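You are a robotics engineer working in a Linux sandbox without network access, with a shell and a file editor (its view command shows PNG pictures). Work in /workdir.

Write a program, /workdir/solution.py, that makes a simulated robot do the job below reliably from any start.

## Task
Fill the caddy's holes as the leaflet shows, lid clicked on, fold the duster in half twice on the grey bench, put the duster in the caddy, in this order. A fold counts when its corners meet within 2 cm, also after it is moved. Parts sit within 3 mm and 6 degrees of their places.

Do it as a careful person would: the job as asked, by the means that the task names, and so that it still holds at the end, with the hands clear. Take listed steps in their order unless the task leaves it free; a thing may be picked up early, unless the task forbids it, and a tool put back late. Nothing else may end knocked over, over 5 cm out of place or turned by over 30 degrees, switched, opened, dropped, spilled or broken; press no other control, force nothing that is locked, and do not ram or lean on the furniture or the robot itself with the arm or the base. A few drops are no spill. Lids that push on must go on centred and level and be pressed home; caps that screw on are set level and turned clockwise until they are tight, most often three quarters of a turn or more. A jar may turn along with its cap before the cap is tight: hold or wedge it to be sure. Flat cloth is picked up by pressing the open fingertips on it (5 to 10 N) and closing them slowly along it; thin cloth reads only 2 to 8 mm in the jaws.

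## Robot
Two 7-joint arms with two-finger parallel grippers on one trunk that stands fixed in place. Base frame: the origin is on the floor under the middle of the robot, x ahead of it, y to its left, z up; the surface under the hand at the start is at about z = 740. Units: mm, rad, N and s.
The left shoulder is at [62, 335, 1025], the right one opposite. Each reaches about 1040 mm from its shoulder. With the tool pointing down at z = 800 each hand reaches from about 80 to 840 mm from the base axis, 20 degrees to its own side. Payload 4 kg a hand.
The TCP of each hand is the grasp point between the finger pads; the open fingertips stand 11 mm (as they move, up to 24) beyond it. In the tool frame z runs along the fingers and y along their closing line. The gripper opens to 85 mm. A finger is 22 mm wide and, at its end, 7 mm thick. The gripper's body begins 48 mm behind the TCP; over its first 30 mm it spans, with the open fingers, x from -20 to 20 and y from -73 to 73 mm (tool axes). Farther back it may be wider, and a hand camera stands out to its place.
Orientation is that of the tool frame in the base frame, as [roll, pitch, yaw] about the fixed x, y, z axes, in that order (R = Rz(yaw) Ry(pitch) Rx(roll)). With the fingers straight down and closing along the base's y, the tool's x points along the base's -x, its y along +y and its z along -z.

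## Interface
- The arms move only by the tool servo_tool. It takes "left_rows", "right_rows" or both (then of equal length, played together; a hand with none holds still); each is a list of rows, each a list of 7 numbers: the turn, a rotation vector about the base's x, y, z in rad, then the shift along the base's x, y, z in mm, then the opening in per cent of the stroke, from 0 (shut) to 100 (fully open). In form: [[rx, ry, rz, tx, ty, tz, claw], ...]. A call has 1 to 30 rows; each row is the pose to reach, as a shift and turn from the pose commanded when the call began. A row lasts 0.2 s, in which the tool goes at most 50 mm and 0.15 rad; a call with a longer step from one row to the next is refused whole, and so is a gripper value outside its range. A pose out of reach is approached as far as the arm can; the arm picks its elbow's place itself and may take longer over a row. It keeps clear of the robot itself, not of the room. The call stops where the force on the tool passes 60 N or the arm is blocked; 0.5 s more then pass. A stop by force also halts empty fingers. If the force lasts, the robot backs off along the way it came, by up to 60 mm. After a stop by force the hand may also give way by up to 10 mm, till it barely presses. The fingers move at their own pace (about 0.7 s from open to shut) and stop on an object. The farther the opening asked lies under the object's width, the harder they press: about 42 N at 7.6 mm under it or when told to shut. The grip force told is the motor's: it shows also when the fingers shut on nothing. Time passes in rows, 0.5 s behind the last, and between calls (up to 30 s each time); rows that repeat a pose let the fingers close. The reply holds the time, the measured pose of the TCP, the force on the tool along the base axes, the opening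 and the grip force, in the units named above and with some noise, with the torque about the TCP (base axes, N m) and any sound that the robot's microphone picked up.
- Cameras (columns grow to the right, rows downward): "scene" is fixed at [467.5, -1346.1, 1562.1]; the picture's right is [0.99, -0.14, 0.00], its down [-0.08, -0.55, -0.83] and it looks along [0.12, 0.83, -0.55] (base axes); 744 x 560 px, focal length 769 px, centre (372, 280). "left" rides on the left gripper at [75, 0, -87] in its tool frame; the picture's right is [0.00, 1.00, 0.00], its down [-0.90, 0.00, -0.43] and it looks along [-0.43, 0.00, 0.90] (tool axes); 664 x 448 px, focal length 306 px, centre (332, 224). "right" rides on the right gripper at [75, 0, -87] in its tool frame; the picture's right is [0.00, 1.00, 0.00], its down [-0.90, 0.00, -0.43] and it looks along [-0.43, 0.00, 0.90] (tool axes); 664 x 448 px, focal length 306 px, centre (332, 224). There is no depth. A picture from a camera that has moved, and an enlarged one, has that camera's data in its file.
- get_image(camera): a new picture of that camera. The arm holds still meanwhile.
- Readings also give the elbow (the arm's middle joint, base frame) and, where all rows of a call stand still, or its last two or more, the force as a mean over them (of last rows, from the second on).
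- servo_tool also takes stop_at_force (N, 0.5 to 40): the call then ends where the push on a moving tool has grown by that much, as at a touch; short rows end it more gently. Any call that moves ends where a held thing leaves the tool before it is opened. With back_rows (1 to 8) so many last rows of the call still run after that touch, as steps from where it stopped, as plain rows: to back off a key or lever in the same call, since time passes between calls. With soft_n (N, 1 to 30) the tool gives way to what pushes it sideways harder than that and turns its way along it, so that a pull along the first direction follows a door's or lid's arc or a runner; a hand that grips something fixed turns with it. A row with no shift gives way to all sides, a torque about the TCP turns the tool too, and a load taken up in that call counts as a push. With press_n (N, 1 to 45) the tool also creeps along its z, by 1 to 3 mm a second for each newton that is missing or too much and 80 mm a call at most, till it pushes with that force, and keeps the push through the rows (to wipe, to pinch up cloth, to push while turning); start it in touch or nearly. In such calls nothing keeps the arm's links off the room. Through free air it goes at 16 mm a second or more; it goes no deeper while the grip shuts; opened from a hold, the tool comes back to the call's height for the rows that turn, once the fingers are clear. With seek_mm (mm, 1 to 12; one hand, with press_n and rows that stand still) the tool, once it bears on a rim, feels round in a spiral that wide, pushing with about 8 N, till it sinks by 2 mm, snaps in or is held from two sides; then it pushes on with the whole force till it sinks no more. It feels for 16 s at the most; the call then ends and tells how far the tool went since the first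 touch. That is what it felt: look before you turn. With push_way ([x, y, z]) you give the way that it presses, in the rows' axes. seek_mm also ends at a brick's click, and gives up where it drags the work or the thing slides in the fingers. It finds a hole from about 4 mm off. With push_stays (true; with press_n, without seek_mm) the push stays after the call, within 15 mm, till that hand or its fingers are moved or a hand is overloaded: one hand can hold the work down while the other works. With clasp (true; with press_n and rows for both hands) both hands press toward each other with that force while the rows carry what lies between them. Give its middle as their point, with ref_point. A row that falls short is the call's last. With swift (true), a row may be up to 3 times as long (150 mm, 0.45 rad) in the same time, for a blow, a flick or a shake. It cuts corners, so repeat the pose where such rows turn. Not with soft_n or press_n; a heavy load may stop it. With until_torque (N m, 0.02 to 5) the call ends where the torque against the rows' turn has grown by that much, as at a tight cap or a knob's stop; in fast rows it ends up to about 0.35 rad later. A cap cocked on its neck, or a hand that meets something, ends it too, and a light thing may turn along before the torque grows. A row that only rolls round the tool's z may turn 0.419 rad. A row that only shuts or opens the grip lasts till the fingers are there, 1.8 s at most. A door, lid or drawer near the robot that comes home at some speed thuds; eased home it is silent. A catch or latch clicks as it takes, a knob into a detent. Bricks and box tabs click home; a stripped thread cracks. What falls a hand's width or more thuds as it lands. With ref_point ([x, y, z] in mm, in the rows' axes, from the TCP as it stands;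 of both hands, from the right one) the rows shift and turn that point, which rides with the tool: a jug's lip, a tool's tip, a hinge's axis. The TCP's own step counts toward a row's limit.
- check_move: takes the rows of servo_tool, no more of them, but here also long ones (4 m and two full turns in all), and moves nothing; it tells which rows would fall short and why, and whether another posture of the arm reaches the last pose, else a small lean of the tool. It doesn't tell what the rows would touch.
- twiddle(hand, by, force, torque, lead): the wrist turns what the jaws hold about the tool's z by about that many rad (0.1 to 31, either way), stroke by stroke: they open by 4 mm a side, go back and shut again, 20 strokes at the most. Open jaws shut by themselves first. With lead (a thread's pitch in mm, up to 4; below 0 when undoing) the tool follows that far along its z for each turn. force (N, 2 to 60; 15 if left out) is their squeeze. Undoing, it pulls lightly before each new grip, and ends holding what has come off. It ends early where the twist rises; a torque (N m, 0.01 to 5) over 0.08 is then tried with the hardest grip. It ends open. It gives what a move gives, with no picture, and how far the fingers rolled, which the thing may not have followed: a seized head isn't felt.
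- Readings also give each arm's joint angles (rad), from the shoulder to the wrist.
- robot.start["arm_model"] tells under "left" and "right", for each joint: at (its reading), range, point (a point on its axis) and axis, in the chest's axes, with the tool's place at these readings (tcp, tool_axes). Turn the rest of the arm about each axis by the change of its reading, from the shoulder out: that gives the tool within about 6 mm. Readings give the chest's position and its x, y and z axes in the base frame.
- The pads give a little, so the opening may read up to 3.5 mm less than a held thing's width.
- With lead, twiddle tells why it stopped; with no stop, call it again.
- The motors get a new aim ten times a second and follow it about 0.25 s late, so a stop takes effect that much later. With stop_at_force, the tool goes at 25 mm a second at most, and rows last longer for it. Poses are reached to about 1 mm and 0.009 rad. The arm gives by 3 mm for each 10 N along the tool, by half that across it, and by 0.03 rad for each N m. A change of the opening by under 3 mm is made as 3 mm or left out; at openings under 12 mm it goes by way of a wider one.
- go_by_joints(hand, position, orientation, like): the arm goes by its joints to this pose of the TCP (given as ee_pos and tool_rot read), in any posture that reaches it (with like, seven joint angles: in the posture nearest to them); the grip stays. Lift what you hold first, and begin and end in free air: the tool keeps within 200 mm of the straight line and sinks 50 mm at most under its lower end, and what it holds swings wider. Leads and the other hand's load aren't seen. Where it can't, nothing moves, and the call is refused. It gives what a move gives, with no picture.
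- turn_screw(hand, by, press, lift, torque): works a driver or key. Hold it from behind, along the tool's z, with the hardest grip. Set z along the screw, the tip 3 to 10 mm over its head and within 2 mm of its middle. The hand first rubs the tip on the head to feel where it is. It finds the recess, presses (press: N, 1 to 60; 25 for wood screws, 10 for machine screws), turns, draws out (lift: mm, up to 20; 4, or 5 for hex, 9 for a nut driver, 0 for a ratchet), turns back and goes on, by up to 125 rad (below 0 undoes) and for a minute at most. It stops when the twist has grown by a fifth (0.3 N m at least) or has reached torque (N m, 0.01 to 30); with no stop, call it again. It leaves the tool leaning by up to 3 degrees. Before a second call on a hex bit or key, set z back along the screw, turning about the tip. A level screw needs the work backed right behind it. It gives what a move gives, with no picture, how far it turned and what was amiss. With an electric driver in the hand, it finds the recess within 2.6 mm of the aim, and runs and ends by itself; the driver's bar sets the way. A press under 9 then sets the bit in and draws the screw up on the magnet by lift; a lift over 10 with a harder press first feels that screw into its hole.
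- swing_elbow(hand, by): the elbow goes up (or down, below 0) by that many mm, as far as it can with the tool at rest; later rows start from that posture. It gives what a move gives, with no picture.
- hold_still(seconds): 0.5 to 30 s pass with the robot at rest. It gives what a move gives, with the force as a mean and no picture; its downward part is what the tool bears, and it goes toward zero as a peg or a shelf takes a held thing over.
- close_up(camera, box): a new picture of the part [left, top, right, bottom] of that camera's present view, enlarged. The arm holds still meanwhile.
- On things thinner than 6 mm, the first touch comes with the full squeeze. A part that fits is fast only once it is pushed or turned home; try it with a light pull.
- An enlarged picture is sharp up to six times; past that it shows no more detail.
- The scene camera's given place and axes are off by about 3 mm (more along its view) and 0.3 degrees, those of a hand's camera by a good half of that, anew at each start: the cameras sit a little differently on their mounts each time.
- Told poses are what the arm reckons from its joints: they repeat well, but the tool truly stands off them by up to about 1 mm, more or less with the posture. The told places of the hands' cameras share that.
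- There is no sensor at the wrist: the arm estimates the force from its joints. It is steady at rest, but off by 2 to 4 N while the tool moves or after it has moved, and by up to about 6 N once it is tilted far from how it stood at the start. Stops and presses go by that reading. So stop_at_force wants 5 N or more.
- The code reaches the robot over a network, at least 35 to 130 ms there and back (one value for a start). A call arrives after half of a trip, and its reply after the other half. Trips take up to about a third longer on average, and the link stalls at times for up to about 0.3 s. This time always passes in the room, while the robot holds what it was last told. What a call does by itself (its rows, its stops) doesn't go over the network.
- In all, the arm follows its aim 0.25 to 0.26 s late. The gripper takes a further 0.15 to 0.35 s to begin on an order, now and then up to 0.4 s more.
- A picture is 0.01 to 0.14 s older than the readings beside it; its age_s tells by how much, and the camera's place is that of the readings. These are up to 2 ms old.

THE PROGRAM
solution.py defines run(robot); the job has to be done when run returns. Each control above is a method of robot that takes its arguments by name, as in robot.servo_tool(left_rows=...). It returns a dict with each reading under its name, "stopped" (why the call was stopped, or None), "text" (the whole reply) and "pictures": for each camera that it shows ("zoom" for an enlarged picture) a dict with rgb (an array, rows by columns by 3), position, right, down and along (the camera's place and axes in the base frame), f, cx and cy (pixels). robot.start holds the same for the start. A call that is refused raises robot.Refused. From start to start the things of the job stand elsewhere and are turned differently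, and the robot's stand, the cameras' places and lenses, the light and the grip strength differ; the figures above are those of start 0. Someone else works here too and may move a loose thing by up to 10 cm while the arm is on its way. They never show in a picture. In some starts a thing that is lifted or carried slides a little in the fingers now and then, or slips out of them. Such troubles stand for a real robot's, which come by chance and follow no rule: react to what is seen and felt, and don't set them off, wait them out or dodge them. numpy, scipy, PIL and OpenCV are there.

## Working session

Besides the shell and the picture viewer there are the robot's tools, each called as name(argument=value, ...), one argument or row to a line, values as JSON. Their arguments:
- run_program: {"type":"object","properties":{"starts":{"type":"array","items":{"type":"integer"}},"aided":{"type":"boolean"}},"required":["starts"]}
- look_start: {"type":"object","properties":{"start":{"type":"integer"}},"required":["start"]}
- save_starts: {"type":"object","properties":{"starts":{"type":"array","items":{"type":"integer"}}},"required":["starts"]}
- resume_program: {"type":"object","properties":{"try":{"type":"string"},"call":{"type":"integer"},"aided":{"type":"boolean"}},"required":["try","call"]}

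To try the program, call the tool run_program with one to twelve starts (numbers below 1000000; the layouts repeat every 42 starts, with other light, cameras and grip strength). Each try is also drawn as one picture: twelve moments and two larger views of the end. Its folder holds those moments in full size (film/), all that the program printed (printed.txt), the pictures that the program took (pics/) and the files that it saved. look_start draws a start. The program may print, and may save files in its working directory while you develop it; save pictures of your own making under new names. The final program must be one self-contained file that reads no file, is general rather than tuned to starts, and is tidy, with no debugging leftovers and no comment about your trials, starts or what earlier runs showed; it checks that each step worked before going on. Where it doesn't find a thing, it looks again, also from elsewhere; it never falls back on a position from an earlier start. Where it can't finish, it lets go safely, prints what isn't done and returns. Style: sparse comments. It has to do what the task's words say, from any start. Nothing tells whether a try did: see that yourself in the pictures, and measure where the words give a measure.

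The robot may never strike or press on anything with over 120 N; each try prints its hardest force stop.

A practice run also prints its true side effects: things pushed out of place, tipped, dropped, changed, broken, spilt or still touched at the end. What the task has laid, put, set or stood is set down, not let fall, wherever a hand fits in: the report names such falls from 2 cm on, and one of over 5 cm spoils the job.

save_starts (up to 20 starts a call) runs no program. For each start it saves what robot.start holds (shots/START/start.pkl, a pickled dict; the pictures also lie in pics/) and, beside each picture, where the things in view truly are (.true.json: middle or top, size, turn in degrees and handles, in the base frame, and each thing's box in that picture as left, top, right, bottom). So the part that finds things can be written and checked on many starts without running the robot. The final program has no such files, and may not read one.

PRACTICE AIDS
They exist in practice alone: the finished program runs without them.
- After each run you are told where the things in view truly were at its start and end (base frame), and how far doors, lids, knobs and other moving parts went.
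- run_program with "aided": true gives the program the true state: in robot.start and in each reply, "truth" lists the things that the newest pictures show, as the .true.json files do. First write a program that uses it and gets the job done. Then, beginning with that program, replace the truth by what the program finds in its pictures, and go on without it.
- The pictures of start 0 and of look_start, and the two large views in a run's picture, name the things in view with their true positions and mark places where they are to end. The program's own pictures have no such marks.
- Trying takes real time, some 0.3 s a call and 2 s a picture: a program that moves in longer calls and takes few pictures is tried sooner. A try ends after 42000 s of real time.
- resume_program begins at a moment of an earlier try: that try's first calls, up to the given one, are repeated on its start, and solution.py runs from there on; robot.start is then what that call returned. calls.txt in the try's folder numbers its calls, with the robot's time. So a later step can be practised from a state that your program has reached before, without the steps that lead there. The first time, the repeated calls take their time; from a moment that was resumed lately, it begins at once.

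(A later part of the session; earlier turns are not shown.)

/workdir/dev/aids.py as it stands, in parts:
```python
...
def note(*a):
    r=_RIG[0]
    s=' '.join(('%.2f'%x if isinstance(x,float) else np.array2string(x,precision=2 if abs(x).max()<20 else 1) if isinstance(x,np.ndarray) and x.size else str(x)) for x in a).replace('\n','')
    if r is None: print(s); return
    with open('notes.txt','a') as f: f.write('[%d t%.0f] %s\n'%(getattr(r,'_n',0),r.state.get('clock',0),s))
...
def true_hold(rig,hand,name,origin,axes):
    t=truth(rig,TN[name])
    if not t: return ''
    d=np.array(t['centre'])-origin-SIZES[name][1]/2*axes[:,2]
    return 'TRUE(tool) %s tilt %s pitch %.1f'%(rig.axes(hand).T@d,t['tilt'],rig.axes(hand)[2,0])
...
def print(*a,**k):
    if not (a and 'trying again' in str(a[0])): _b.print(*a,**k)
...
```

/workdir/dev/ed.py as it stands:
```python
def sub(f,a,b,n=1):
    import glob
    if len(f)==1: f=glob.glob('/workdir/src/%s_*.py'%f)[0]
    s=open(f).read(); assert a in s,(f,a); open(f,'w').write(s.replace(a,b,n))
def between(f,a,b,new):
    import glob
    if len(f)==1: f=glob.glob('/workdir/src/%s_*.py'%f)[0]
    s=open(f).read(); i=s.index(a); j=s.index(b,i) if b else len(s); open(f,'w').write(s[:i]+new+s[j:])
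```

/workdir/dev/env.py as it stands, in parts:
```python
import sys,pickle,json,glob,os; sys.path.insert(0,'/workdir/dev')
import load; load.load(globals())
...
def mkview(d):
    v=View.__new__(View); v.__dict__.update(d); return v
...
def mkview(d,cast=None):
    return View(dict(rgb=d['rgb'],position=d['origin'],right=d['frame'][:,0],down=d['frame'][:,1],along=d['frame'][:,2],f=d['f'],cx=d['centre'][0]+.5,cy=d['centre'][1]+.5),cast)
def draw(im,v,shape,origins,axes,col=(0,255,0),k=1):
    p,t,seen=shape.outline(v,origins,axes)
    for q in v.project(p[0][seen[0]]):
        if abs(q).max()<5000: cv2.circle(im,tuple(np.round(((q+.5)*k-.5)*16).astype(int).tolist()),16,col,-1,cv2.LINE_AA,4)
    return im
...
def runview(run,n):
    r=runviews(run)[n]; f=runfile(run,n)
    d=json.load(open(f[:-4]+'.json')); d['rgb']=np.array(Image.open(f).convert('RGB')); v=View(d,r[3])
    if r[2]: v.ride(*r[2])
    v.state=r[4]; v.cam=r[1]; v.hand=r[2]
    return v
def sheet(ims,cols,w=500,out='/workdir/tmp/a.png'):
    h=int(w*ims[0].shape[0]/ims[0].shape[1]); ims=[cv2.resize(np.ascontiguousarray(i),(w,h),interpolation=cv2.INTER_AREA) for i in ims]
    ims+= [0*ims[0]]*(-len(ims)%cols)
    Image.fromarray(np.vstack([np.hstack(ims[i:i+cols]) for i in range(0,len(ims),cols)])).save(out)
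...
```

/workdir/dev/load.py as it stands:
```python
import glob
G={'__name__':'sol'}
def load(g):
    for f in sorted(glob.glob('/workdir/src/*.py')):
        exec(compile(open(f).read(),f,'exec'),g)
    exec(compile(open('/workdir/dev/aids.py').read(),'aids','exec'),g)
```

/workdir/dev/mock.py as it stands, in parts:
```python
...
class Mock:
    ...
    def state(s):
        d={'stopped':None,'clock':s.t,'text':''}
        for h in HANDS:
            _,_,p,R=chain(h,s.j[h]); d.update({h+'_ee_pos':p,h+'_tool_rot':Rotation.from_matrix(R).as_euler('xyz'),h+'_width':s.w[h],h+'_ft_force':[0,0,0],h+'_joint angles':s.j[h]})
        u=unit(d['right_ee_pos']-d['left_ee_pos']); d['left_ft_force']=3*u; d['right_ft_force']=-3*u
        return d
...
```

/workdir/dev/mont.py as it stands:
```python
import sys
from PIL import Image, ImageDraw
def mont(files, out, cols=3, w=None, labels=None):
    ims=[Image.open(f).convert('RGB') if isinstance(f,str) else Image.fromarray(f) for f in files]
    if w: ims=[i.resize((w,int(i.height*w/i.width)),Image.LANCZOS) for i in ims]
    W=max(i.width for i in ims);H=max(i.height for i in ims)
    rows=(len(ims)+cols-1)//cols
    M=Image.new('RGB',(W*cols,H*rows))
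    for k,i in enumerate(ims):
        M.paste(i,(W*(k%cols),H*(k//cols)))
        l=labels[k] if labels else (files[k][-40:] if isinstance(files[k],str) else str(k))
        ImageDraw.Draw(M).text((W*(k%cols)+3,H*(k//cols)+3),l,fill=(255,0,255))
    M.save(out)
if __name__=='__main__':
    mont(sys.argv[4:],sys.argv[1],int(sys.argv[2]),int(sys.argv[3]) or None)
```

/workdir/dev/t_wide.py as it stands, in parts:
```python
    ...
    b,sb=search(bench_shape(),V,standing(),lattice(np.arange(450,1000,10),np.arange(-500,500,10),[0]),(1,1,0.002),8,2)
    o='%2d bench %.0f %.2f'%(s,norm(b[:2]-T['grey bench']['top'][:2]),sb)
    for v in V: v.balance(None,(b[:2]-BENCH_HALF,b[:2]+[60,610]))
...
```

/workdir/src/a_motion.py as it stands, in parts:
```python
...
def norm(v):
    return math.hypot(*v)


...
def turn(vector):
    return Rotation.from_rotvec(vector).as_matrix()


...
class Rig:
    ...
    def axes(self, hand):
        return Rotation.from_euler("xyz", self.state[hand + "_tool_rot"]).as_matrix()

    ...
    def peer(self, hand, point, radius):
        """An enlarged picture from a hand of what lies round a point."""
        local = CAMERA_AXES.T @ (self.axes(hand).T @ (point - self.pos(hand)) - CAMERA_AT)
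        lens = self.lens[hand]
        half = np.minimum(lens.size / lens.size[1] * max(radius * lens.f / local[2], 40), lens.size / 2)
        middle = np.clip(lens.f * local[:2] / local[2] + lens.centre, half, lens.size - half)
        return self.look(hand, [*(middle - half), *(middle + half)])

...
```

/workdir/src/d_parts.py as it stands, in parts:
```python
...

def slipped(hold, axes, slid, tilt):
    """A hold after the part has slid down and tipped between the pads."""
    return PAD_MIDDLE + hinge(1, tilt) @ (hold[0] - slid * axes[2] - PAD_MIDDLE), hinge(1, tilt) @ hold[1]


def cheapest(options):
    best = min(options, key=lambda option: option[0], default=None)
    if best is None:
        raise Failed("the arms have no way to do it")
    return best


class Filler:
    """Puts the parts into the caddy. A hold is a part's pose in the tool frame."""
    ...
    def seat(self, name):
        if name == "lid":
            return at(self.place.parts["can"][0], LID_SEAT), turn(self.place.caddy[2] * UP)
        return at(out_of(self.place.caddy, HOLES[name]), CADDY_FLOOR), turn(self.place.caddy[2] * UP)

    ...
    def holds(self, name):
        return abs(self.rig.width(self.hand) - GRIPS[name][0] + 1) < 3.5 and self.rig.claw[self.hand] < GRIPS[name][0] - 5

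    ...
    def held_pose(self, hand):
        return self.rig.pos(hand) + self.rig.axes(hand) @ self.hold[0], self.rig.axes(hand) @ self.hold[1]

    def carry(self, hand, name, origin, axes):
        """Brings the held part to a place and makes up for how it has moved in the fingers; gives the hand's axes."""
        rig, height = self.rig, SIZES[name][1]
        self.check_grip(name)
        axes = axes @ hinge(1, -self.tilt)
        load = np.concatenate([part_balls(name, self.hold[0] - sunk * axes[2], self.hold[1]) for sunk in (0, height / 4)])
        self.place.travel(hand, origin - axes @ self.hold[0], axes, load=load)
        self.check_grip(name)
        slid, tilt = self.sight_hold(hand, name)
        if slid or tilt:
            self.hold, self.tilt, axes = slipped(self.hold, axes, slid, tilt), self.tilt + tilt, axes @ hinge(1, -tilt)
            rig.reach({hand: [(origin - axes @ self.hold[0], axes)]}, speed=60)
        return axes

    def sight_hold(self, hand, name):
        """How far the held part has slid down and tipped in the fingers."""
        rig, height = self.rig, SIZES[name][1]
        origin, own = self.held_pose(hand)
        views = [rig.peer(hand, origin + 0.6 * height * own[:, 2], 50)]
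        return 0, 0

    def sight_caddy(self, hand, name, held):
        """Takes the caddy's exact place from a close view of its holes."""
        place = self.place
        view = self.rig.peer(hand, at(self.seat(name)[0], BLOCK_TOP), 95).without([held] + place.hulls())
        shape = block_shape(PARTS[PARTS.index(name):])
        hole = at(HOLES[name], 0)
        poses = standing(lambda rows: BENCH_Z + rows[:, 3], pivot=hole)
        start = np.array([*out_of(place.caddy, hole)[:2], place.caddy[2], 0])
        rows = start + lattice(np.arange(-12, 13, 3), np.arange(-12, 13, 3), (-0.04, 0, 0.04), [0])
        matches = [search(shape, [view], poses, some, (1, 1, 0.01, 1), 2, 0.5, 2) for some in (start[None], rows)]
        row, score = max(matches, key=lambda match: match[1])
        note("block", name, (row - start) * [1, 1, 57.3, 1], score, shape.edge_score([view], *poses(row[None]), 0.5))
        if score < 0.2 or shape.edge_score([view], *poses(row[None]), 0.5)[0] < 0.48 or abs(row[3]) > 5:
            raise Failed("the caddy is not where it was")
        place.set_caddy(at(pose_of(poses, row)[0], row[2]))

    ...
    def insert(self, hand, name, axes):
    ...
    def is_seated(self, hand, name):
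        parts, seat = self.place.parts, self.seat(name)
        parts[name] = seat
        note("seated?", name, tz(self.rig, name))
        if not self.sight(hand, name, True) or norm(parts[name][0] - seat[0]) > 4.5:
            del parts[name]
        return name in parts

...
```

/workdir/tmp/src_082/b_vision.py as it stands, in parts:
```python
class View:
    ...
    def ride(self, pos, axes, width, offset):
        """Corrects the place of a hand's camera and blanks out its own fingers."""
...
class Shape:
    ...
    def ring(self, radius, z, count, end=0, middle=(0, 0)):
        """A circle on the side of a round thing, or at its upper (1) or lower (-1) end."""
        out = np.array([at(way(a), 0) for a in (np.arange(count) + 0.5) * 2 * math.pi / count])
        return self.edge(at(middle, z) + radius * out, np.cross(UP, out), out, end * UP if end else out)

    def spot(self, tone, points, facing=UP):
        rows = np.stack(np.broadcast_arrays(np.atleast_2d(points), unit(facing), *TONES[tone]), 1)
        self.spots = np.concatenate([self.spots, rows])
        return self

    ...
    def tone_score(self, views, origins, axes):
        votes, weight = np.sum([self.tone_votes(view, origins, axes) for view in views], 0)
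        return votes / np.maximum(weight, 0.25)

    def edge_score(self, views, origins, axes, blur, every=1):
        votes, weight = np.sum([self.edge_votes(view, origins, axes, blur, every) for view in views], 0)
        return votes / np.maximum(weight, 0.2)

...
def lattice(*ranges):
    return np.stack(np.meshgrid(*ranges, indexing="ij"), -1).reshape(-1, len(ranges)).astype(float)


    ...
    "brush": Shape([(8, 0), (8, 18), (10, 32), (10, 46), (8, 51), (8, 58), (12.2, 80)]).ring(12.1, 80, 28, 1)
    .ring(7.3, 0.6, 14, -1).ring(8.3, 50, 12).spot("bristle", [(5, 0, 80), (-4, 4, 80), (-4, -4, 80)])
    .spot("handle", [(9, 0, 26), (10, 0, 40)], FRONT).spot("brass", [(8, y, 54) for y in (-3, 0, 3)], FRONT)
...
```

```bash
cd /workdir; grep -h HOLD runs/083*/notes.txt | awk '{print $4,$5,$6,$(NF-2)}' | tr '\n' ';' | cut -c1-1300; echo; grep -E "lid|TROUBLE|press|rim" runs/083_start87/notes.txt | grep -v spot | cut -c1-150 | head -24;  grep -E "TROUBLE|FAILED" runs/083_start9[01]/notes.txt | cut -c1-120
```

```text
can 9.40 0.00 2;lid 0.00 0.00 0;stick 0.00 -0.17 10;bar 8.88 0.33 18;brush 0.00 -0.24 13;can 3.05 -0.16 9;lid 0.00 0.00 0;stick 11.59 -0.33 19;bar 0.00 -0.19 10;brush 4.29 0.00 0;can 0.01 -0.00 0;lid 0.00 0.00 0;stick 0.00 0.14 8;bar 14.54 0.14 8;brush 0.00 -0.00 0;can 10.54 -0.14 9;lid 0.00 -0.00 0;stick 19.10 -0.00 1;bar 8.54 0.24 14;brush 0.00 0.28 16;can 6.52 0.11 6;lid 0.00 0.00 0;stick 11.76 0.33 19;bar 20.17 -0.00 1;brush 0.52 0.07 3;can 2.33 0.00 0;lid 0.00 0.00 0;stick 0.00 -0.32 18;bar 0.00 -0.24 14;brush 0.00 0.00 1;can 11.90 0.15 8;lid 0.00 0.00 2;stick 4.41 0.30 17;bar 1.90 0.03 1;bar 0.00 -0.12 173;bar 19.59 0.13 173;brush 8.00 0.00 1;can 0.00 0.00 0;lid 0.00 0.00 1;stick 0.00 0.22 13;bar 0.00 0.00 1;brush 0.00 -0.00 0;can 0.00 -0.06 3;lid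 0.00 0.00 0;stick 17.85 0.03 2;bar 10.34 -0.00 0;brush 6.74 0.00 0;can 4.75 -0.12 7;lid 0.00 0.00 1;stick 0.00 -0.00 1;bar 1.49 0.00 1;brush 0.00 -0.28 17;

[30 t51] plan lid [1.66 1.64] right True
[33 t61] sight lid [270.6 341.2   0. ] 0.71 [-0.28 -2.07  0.  ]
[37 t67] grip lid 53.50 19.30 [0.33 0.34 0.81]
[42 t83] HOLD lid 0.00 -0.00 TRUE(tool) [ 0.6 -0.4  0.8] tilt 0 pitch -0.2
[43 t83] rim [ 2.96 -2.45] 0.68
[47 t89] entry lid [ 0.06 -0.39 -2.59] [-0.3 -1.8  8. ]
[49 t100] home lid [-5.34 -1.29 -5.69] [ 1.4  0.2 -1.6]
[55 t110] press 8 [ 0.73  0.42 -1.34] [0.2 0.3 9.1] 
[56 t111] press 15 [ 0.63  0.12 -1.94] [-1.1  0.4 14.1] snap
[58 t113] seated? lid (786.0, 0)
[59 t113] sight lid [ 313.7 -310.    -1.1] 0.78 [-5.66 -0.89  0.  ]
[61 t117] seated? lid (786.0, 0)
[62 t117] sight lid [ 313.9 -310.    -1.1] 0.78 [-5.42 -0.94  0.  ]
[66 t122] seated? lid (786.0, 0)
[67 t122] sight lid [ 313.7 -309.9   -1.1] 0.78 [-3.98  2.8   0.  ]
[71 t130] seated? lid (786.0, 0)
[72 t130] sight lid [ 314.  -309.8   -1.1] 0.79 [-3.93  2.85  0.  ]
[74 t132] TROUBLE the lid does not sit in its place
[98 t170] plan lid [inf inf] left True
[98 t170] TROUBLE no hand can take the lid to its place
[127 t218] FAILED the lid was not found
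[215 t374] FAILED the lid was not found
runs/083_start90/notes.txt:[17 t31] TROUBLE the can is not in the jaws
runs/083_start90/notes.txt:[29 t49] TROUBLE the load left the fingers
runs/083_start90/notes.txt:[44 t76] TROUBLE the load left the fingers
runs/083_start90/notes.txt:[59 t99] TROUBLE the load left the fingers
runs/083_start90/notes.txt:[137 t219] TROUBLE the load left the fingers
runs/083_start90/notes.txt:[151 t246] TROUBLE the bar is not in the jaws
runs/083_start90/notes.txt:[180 t304] TROUBLE the load left the fingers
runs/083_start91/notes.txt:[20 t36] TROUBLE the load left the fingers
runs/083_start91/notes.txt:[55 t101] TROUBLE the load left the fingers
```

```bash
cd /workdir && cat > tmp/h1.py <<'E'
import sys; sys.path.insert(0,'/workdir/dev')
from env import *
import re
if not os.path.exists('/workdir/tmp/holds.pkl'):
    D=[]
    for f in sorted(glob.glob('/workdir/runs/083*/holds.pkl')):
        run=f.split('/')[-2]; g=open(f,'rb')
        while True:
            try: name,n,hold,true=pickle.load(g)
            except EOFError: break
            v=runview(run,n); t=[t for t in v.state['truth'] if t['name']==TN[name]][0]
            D.append((run,name,hold,true,dict(rgb=v.rgb,origin=v.origin,frame=v.frame,f=v.f,centre=v.centre),v.cast,v.hand,t))
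    pickle.dump(D,open('/workdir/tmp/holds.pkl','wb'))
D=pickle.load(open('/workdir/tmp/holds.pkl','rb'))
def V(d):
    v=mkview(d[4],d[5]); v.ride(*d[6][:3],np.zeros(3)); return v
if __name__=='__main__':
    ims=[]
    for d in sorted(D,key=lambda d:d[1]):
        if d[1]=='lid' or d[0][-1] not in '4578': continue
        v=V(d); pos,axes=d[6][:2]; h=slipped(d[2],axes,*d[3])
        im=draw(v.rgb.copy(),v,SHAPES[d[1]],(pos+axes@h[0])[None],(axes@h[1])[None]); cv2.putText(im,'%.0f %.2f'%d[3],(5,30),0,1,(255,0,255),2); ims.append(im)
    sheet(ims,4,400)
E
python3 tmp/h1.py
```

```text
(no output)
```

View /workdir/tmp/a.png

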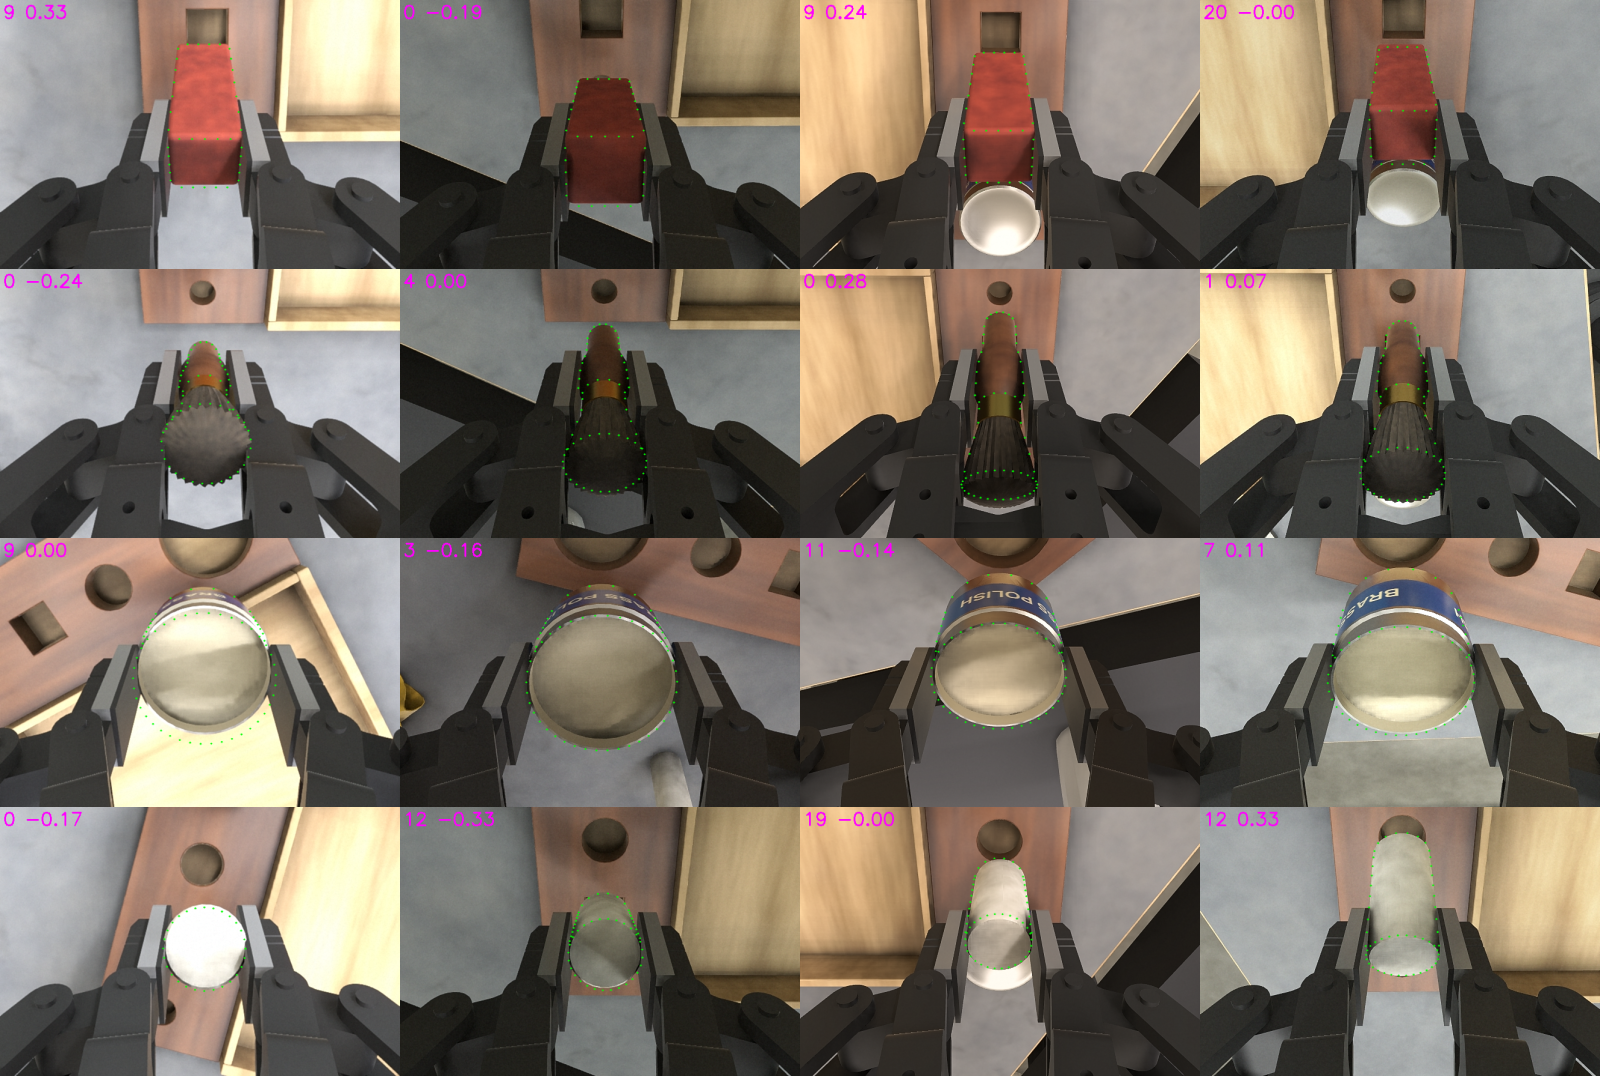

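```bash
cd /workdir && cat > tmp/h2.py <<'E'
from h1 import *
import time
SHAPES['brush'].ring(8.3,57,12)
def fit(v,name,hold,pos,axes,mode):
    shape=SHAPES[name]; H=SIZES[name][1]
    if mode&1: v=copy.copy(v); v.open=np.ones_like(v.open)
    def poses(rows):
        R=turn(np.outer(rows[:,1],[0,1,0]))
        o=PAD_MIDDLE+np.einsum('nij,nj->ni',R,hold[0]-np.outer(rows[:,0],axes[2])-PAD_MIDDLE)+np.c_[rows[:,2:],0*rows[:,0]]
        return pos+o@axes.T,axes@R@hold[1]
    rows=lattice(np.arange(-4.5,0.55*H,1.5),np.arange(-12,13)*0.04,(-1,0,1),(-.6,0,.6) if mode&4 else (0,))
    P=poses(rows); sc=shape.edge_score([v],*P,0.5 if mode&2 else 0.8)*(0.5+0.5*shape.tone_score([v],*P))
    still=(abs(rows[:,0])<.1)&(abs(rows[:,1])<.01)
    sc=sc*(1-0.02*abs(rows[:,2]))
    i=sc.argmax(); return rows[i],sc[i],sc[still].max()
for d in sorted(D,key=lambda d:d[1]):
    if d[1]=='lid': continue
    v=V(d); pos,axes=d[6][:2]; h=slipped(d[2],axes,*d[3]); c=pos+axes@(h[0]+SIZES[d[1]][1]/2*h[1][:,2])
    ts=d[3][0]+c[2]-d[7]['centre'][2]; out=''
    for mode in (0,1,3,7):
        r,s,s0=fit(v,d[1],d[2],pos,axes,mode); out+=' | %3.0f %3.0f %.2f %.2f'%(r[0]-ts,57*(r[1]-d[3][1]),s,s0/s)
    print(d[0][-2:],'%5s %2.0f %3.0f'%(d[1],ts,57*d[3][1]),out)
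E
cd tmp && time python3 h2.py
```

```text
84   bar  8  19  |   1  -1 0.61 0.25 |   1  -1 0.66 0.54 |   2  -1 0.63 0.49 |   2  -1 0.63 0.50
85   bar  1 -11  |   0  -1 0.70 0.24 |   0  -1 0.73 0.52 |   0  -1 0.72 0.49 |   0  -1 0.72 0.49
86   bar 13   8  |  12 -28 0.75 0.24 |  12 -28 0.71 0.41 |  12 -28 0.67 0.37 |  12 -28 0.67 0.37
87   bar  8  14  |  -1   0 0.65 0.54 |  -1   0 0.67 0.72 |  -1   0 0.66 0.65 |  -1   0 0.66 0.70
88   bar 20  -0  |   2   5 0.56 0.40 |   2   5 0.62 0.62 |   2   5 0.61 0.58 |   2   5 0.61 0.58
89   bar  1 -14  |  -3  -2 0.71 0.16 |  -3  -2 0.68 0.53 |  -3  -2 0.65 0.49 |   0   0 0.67 0.48
90   bar  1   2  |  -2   1 0.71 0.70 |  -2   1 0.72 0.78 |  -2   1 0.69 0.75 |  -2   1 0.69 0.75
90   bar  0  -7  |   1   0 0.75 0.80 |   1   0 0.76 0.89 |   1   0 0.73 0.80 |   1   0 0.73 0.80
90   bar 19   8  |   1  -1 0.70 0.37 |   1  -1 0.70 0.56 |   1  -1 0.69 0.51 |   1  -1 0.69 0.52
91   bar -0   0  |   0   0 0.70 1.00 |   0   0 0.71 1.00 |   0   0 0.70 1.00 |   0   0 0.70 1.00
92   bar 11  -0  |   1   0 0.69 0.42 |   1   0 0.69 0.60 |   1   0 0.69 0.55 |   1   0 0.69 0.55
93   bar  3   0  |  -1  -2 0.67 0.85 |   0   0 0.72 0.90 |   0   0 0.71 0.83 |   0   0 0.71 0.83
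84 brush  0 -14  |  43  -7 0.39 0.50 |  22  -5 0.42 0.54 |  22  -5 0.40 0.53 |  22  -5 0.40 0.53
85 brush  5   0  |  -3   0 0.46 0.90 |  -2   0 0.51 0.84 |  -2   0 0.50 0.82 |  -2   0 0.50 0.82
86 brush -0  -0  |   0   2 0.43 0.85 |  -1   2 0.49 0.92 |  -1   0 0.47 0.89 |  -1   0 0.47 0.89
87 brush  0  16  |  -2   2 0.60 0.33 |  -3   0 0.55 0.61 |  -3   0 0.55 0.58 |  -3   0 0.55 0.60
88 brush  0   4  |  -0   1 0.44 0.82 |  -0  -2 0.57 0.95 |  -0   1 0.56 0.92 |  -0   1 0.56 0.92
89 brush -0   0  |  -3   0 0.47 0.74 |  -3   0 0.48 0.85 |  -1   0 0.46 0.84 |  -1   0 0.46 0.84
90 brush  9   0  |  -3   0 0.47 0.77 |  -3   0 0.49 0.72 |  -3   0 0.47 0.68 |  -3   0 0.47 0.68
91 brush  0  -0  |  -3   0 0.47 0.83 |  -2   2 0.49 0.87 |  -2   2 0.48 0.87 |  -2   2 0.48 0.87
92 brush  7   0  |   1   0 0.46 0.60 |   1   0 0.41 0.67 |   1   0 0.37 0.65 |  -2  -2 0.40 0.60
93 brush -0 -16  |  -4   7 0.43 0.63 |  -1   3 0.45 0.83 |  -1   3 0.43 0.79 |  -1   3 0.43 0.79
84   can 14   0  |   9  -9 0.71 0.47 |   7  -7 0.72 0.46 |   6  -9 0.70 0.38 |   6  -9 0.70 0.38
85   can  3  -9  |   9  -7 0.71 0.35 |   6 -18 0.73 0.42 |   8  -2 0.69 0.33 |   8  -2 0.69 0.34
86   can -0  -0  |   2 -14 0.68 0.75 |   2 -14 0.69 0.74 |   2 -14 0.63 0.77 |   2 -14 0.63 0.77
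87   can 12  -8  |   7 -19 0.58 0.28 |   7 -19 0.58 0.31 |   6 -15 0.51 0.27 |   6 -15 0.51 0.27
88   can  6   6  |   6 -13 0.50 0.58 |   6 -13 0.51 0.59 |   6 -13 0.45 0.52 |   4 -11 0.46 0.58
89   can  2   0  |   4 -11 0.62 0.61 |   2 -11 0.64 0.63 |   2 -11 0.59 0.56 |   2 -11 0.59 0.56
90   can 12   8  |   7 -13 0.50 0.36 |   7 -13 0.51 0.42 |   6 -13 0.46 0.34 |   6 -13 0.46 0.36
91   can  0   0  |   3 -14 0.54 0.79 |   3 -14 0.54 0.84 |   3 -14 0.48 0.85 |   1 -14 0.49 0.87
92   can  0  -3  |   1 -10 0.74 0.83 |   3 -19 0.76 0.86 |   3 -19 0.73 0.77 |   3 -19 0.73 0.77
93   can  5  -7  |   5 -18 0.73 0.35 |   5 -18 0.73 0.41 |   4 -18 0.66 0.33 |   4 -18 0.66 0.33
84 stick -1 -10  |   1  -4 0.75 0.29 |   1  -4 0.79 0.45 |   1  -4 0.77 0.36 |   1  -4 0.77 0.38
85 stick 13 -19  |   0   5 0.26 0.20 | -12  -4 0.36 0.59 |   0   5 0.33 0.43 |   0   5 0.33 0.51
86 stick  2   8  |  -2  -1 0.53 0.94 |  -4  -6 0.62 0.98 |  -4  -6 0.59 0.98 |  -4  -6 0.59 0.98
87 stick 20  -0  | -12   5 0.52 0.32 | -12   7 0.51 0.57 |  -2   0 0.50 0.50 |  -2   0 0.54 0.51
88 stick 12  19  |  -1  -0 0.42 0.26 |  -1  -0 0.46 0.58 |   0  -0 0.45 0.39 |   0  -0 0.45 0.49
89 stick -1 -18  |   3   4 0.32 0.38 |   3   4 0.38 0.59 |   3   4 0.34 0.46 |   1   4 0.35 0.51
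90 stick  3  17  |  -0   1 0.56 0.19 |   1   1 0.57 0.54 |   1   1 0.59 0.41 |   1   1 0.59 0.48
91 stick  1  13  |   1   1 0.44 0.44 |  -1   1 0.49 0.76 |   1   1 0.52 0.69 |   1   1 0.52 0.69
92 stick 18   1  |  -1   1 0.38 0.37 |  -4   1 0.42 0.61 |   0   1 0.41 0.44 |   0   1 0.41 0.51
93 stick  0  -0  |  -0   0 0.27 1.00 |  -3   0 0.45 0.98 |  -2   0 0.43 0.99 |  -2   0 0.43 1.00
real	0m8.747s
user	0m12.750s
sys	0m0.559s
```

```bash
cd /workdir && python3 - <<'E'
import sys; sys.path.insert(0,'dev')
from ed import *
between('d','def slipped(','def cheapest(','''def slipped(hold, axes, slid, tilt):
    """A hold after the part has slid down and tipped between the pads."""
    spin = turn(np.multiply.outer(tilt, [0, 1, 0]))
    origin = hold[0] - np.multiply.outer(slid, axes[2]) - PAD_MIDDLE
    return PAD_MIDDLE + (spin @ origin[..., None])[..., 0], spin @ hold[1]


''')
between('d','''        rig, height = self.rig, SIZES[name][1]
        origin, own = self.held_pose(hand)''','    def sight_caddy(','''        pos, axes, height = self.rig.pos(hand), self.rig.axes(hand), SIZES[name][1]
        origin, own = self.held_pose(hand)
        view = self.rig.peer(hand, origin + 0.6 * height * own[:, 2], 50)
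        view.open = np.ones_like(view.open)
        tilts = [0] if name in ("can", "lid") else np.arange(-11, 12) * 0.04
        slid, tilt, x, y = lattice(np.arange(-4, 0.55 * height, 1), tilts, (-1, 0, 1), (-0.6, 0, 0.6)).T
        origins, turned = slipped(self.hold, axes, slid, tilt)
        poses = pos + (origins + np.c_[x, y, 0 * x]) @ axes.T, axes @ turned
        scores = SHAPES[name].edge_score([view], *poses, 0.5) * (1 + SHAPES[name].tone_score([view], *poses))
        moved = (slid > 2) | (np.abs(tilt) > 0.05)
        best = np.argmax(scores * (1 - 0.08 * moved - 0.004 * np.abs(slid) - 0.02 * np.abs(x)))
        note("slide", name, slid[best], tilt[best], scores[best] / 2, true_hold(self.rig, hand, name, origin, own))
        return moved[best] * max(slid[best], 0), tilt[best] * (abs(tilt[best]) > 0.05)

''')
sub('b','''.ring(7.3, 0.6, 14, -1).ring(8.3, 50, 12).spot("bristle", [(5, 0, 80), (-4, 4, 80), (-4, -4, 80)])''','''.ring(7.3, 0.6, 14, -1).ring(8.3, 50, 12).ring(8.3, 57, 12).spot("bristle", [(5, 0, 80), (-4, 4, 80), (-4, -4, 80)])''')
sub('d','norm(parts[name][0] - seat[0]) > 4.5:','norm(parts[name][0] - seat[0]) > (9 if name == "lid" else 4.5):')
E
cat > tmp/h2.py <<'E'
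from h1 import *
import types, env
env.note=lambda *a:None; env.true_hold=lambda *a:''
if len(sys.argv)>1: exec(sys.argv[1])
out=''
for d in sorted(D,key=lambda d:d[1]):
    if len(sys.argv)>2 and d[1]!=sys.argv[2]: continue
    v=V(d); pos,axes=d[6][:2]; h=slipped(d[2],axes,*d[3]); c=pos+axes@(h[0]+SIZES[d[1]][1]/2*h[1][:,2])
    ts=d[3][0]+c[2]-d[7]['centre'][2]
    f=Filler(types.SimpleNamespace(rig=types.SimpleNamespace(pos=lambda h:pos,axes=lambda h:axes,peer=lambda *a:v))); f.hold=d[2]
    r=f.sight_hold('left',d[1]); out+='%s %.0f,%.0f>%.0f,%.0f; '%(d[1][:3],ts,57*d[3][1],r[0]-ts,57*(r[1]-d[3][1]))
print(out)
E
cd tmp; python3 h2.py; python3 h2.py "SHAPES['can'].ring(26,33,30)" can; python3 h2.py "
o=np.array([at(way(a),0) for a in np.arange(0.1,6.28,0.21)]); SHAPES['can'].ring(26,33,30).edge(24.3*o+38*UP,np.cross(UP,o),-o,-o)" can;  python3 h2.py "
o=np.array([at(way(a),0) for a in np.arange(0.1,6.28,0.21)]); SHAPES['can'].edge(24.3*o+38*UP,np.cross(UP,o),-o,-o)" can
```

```text
bar 8,19>2,-1; bar 1,-11>-0,-1; bar 13,8>3,-1; bar 8,14>-0,0; bar 20,-0>2,5; bar 1,-14>1,0; bar 1,2>-1,-2; bar 0,-7>1,0; bar 19,8>1,-1; bar -0,0>0,0; bar 11,-0>1,0; bar 3,0>-3,0; bru 0,-14>-0,-0; bru 5,0>-5,-0; bru -0,-0>0,0; bru 0,16>-0,0; bru 0,4>-0,-4; bru -0,0>0,0; bru 9,0>-3,0; bru 0,-0>-0,0; bru 7,0>-2,-0; bru -0,-16>0,0; can 14,0>3,0; can 3,-9>5,9; can -0,-0>0,0; can 12,-8>-2,8; can 6,6>3,-6; can 2,0>-2,0; can 12,8>4,-8; can 0,0>-0,0; can 0,-3>-0,3; can 5,-7>5,7; lid -0,0>0,0; lid -0,0>0,0; lid 0,0>-0,0; lid 1,-0>-1,0; lid 0,0>-0,0; lid -0,0>0,0; lid 1,0>-1,0; lid 0,0>-0,0; lid 0,0>-0,0; lid -0,0>0,0; sti -1,-10>1,-4; sti 13,-19>1,5; sti 2,8>-2,-8; sti 20,-0>-2,0; sti 12,19>-1,-0; sti -1,-18>1,4; sti 3,17>1,1; sti 1,13>0,1; sti 18,1>-1,-1; sti 0,-0>-0,0; 
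can 14,0>3,0; can 3,-9>5,9; can -0,-0>0,0; can 12,-8>-2,8; can 6,6>-0,-6; can 2,0>-2,0; can 12,8>-1,-8; can 0,0>-0,0; can 0,-3>-0,3; can 5,-7>-0,7; 
can 14,0>3,0; can 3,-9>-3,9; can -0,-0>0,0; can 12,-8>-2,8; can 6,6>-0,-6; can 2,0>-2,0; can 12,8>-0,-8; can 0,0>-0,0; can 0,-3>-0,3; can 5,-7>-1,7; 
can 14,0>3,0; can 3,-9>-3,9; can -0,-0>0,0; can 12,-8>-2,8; can 6,6>-0,-6; can 2,0>-2,0; can 12,8>-0,-8; can 0,0>-0,0; can 0,-3>-0,3; can 5,-7>-1,7; 
```

```bash
cd /workdir && grep -B3 -A6 "REFUSED" runs/082_start27/notes.txt | cut -c1-330; cat tmp/m1.py dev/mock.py
```

```text
[320 t639] high [[345, -63, 904], [345, -65, 910], [480, -77, 744], [479, -75, 743]] sides [209, 6, 214, 2] open 0.26 top 910.00 w 2.00 2.00
[322 t639] far [480.3 -75.1] [487.6  78. ]
[325 t643] HELD [461.   35.  759.1] [453.5 -62.1 759.4] [[459, -77, 768], [463, -78, 771], [484, -76, 744], [482, -74, 743]] sides [34, 5, 34, 3] open 0.27 top 773.00 w 2.00 2.00
[329 t660] REFUSED go_by_joints it found no way there; nothing moved
[329 t660] TROUBLE the robot refused go_by_joints
[331 t664] FAULT right 191.27 [-0.29  0.24 -0.83  1.56 -3.21 -1.25  2.85] 13 14
[331 t664] FAULT right 191.27 [-0.29  0.24 -0.83  1.56 -3.21 -1.25  2.85] 16 20
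[331 t664] FAULT right 190.88 [-0.23  0.23 -0.74  1.56 -3.24 -1.25  2.87] 15 16
[331 t664] FAULT left 301.81 [ 0.26  0.25 -0.02  1.81 -0.02  1.06 -0.25] 0 16
[331 t664] FAULT right 191.27 [-0.29  0.24 -0.83  1.56 -3.21 -1.25  2.85] 16 27
import sys; sys.path.insert(0,'/workdir/dev')
from mock import *
import time
env.dev_held=lambda *a:None
BX=[0]
class FO:
    def __init__(s,p): s.points=np.array([[BX[0]-24,p[1]+k] for k in range(-60,60,4)])
    def corner(s,c,w): return c[:2]
def one(s):
    t0=time.time(); p,d=setup(s); stage='lay'; t1=time.time()-t0; b=d.brink; r=p.rig.robot; W=[]
    BX[0]=b.x; b.sight=lambda h,p,*a:FO(p)
    def nx(): W.append(r.worst); r.worst=0; d.hands.go({hand: d.lookout(hand, d.middle) for hand in HANDS}, STROKE)
    try:
        o=outline_of(rect(d.square,156,156)); d.middle=d.square[:2]; nx(); d.lay_out(o); stage='fold1'; nx()
        d.fold(d.near_corners(o)); stage='fold2'; nx()
        d.fold_again({h:d.middle+[-156,78*SIDE[h]] for h in HANDS},312); stage='stow'; nx()
        b.sight=lambda h,p,*a:FO(p); d.stow(np.array([b.x+165,b.narrow.y+78*SIDE[d.open_side],SIDE[d.open_side]*.785])); stage='ok'; nx()
    except Failed as e: stage+=' '+str(e)+' '+' | '.join([l for l in LOG if 'FAULT' in l or 'ROUTE' in l][-2:])
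    X=[l[7:] for l in LOG if l.startswith('X')][:1]
    L=lambda l:'%.1f y%d t%.2f s%s'%(l.cost,l.y,l.tilt,','.join('%.2f'%a[1,2] for a in l.upright.values()))
    return '%d E%d W %s N %s %s %s w%s %.0fs'%(s,b.x,L(b.wide),L(b.narrow),X,stage,np.array(W[1:]),t1)+''.join('@  '+l for l in LOG if l.startswith('HARD') and len(sys.argv)>1)
if __name__=='__main__':
    import multiprocessing as mp
    for r in mp.Pool(2).imap(one,[int(a) for a in sys.argv[1:]] or range(42)): print('\n'.join(' '.join(l.split())[:260] for l in r.split('@')))
import os; os.environ['OPENBLAS_NUM_THREADS']='1'
import sys; sys.path.insert(0,'/workdir/dev')
import env
from env import *
LOG=[]
def _note(*a): LOG.append(' '.join('%.2f'%x if isinstance(x,float) else str(x) for x in a))
env.note=_note; env.cnote=env.zoom_scene=env.tipinfo=lambda *a:None
Rig.call=env._call0
class Mock:
    class Refused(Exception): pass
    def __init__(s):
        s.j={h:plain_posture(h,*PARK[h]) for h in HANDS}; s.w={h:85. for h in HANDS}; s.t=0; s.start=s.state(); s.worst=0; s.gap=999
    def state(s):
        d={'stopped':None,'clock':s.t,'text':''}
        for h in HANDS:
            _,_,p,R=chain(h,s.j[h]); d.update({h+'_ee_pos':p,h+'_tool_rot':Rotation.from_matrix(R).as_euler('xyz'),h+'_width':s.w[h],h+'_ft_force':[0,0,0],h+'_joint angles':s.j[h]})
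        u=unit(d['right_ee_pos']-d['left_ee_pos']); d['left_ft_force']=3*u; d['right_ft_force']=-3*u
        return d
    def servo_tool(s,**a):
        for h in HANDS:
            if h+'_rows' in a:
                _,_,p,R=chain(h,s.j[h]); rows=np.array(a[h+'_rows']); n=len(rows)
                assert np.linalg.norm(np.diff(np.r_[np.zeros((1,3)),rows[:,3:6]],axis=0),axis=1).max()<=50
                js=rehearse(h,s.j[h],[(p+r[3:6],turn(r[:3])@R) for r in rows]); s.j[h]=js[-1]; s.w[h]=max(2,rows[-1,6]*.85); w,k=max((joint_strain(np.r_[j[:5],max(abs(j[5]),.3),j[6]]),k) for k,j in enumerate(js)); s.worst=max(s.worst,w)
                mast=min(np.linalg.norm(forearm_balls(h,j)[:,:2],axis=1).min() for j in js); sing=min(abs(j[5]) for j in js)
                if w>1.35 or mast<93 or sing<0.12:
                    import traceback; st=[f'{f.name}:{f.lineno}' for f in traceback.extract_stack() if 'g_brink' in f.filename or 'h_duster' in f.filename][-2:]
                    LOG.append(f'HARD {h[0]} {w:.1f} m{mast:.0f} s{sing:.2f} {k}/{n} {js[k]} '+' '.join(st))
        s.t+=.5+.2*n
        return s.state()
    def swing_elbow(s,hand,by): s.j[hand]=plain_posture(hand,*chain(hand,s.j[hand])[2:]); return s.state()
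    def go_by_joints(s,hand,like,**k): s.j[hand]=np.array(like); return s.state()
def outline_of(poly):
    o=Outline.__new__(Outline); P=np.array(list(poly)+[poly[0]],float)[:,:2]
    if cv2.contourArea(P.astype(np.float32),True)<0: P=P[::-1]
    run=np.r_[0,np.cumsum(np.linalg.norm(np.diff(P,axis=0),axis=1))]
    o.points=np.stack([np.interp(np.arange(0,run[-1],2),run,a) for a in P.T],1)
    m=cv2.moments(o.points.astype(np.float32)); o.area=m['m00']; o.middle=np.array([m['m10'],m['m01']])/o.area; o.whole=True
    def tip(i):
        (_,b,_),(_,a,_)=o.arm(i,-4,-44),o.arm(i,4,44); ang=(bearing(b)-bearing(a))%(2*math.pi)
        return Tip(o.points[i],bearing(-a-b),ang,1+2*abs(ang-math.pi/2),i)
    o.tip=tip
    return o
def rect(f,a,b): return out_of(f,[(a,b),(-a,b),(-a,-b),(a,-b)])
def setup(s):
    p=layout(s); p.rig=Rig(Mock()); p.heap=np.array(p.box)[:,:2]; d=Duster(p); p.heap=np.zeros((0,2)); LOG.clear(); p.seek_caddy=p.picture=lambda *a:None; p.find_caddy=lambda v:True; return p,d
```

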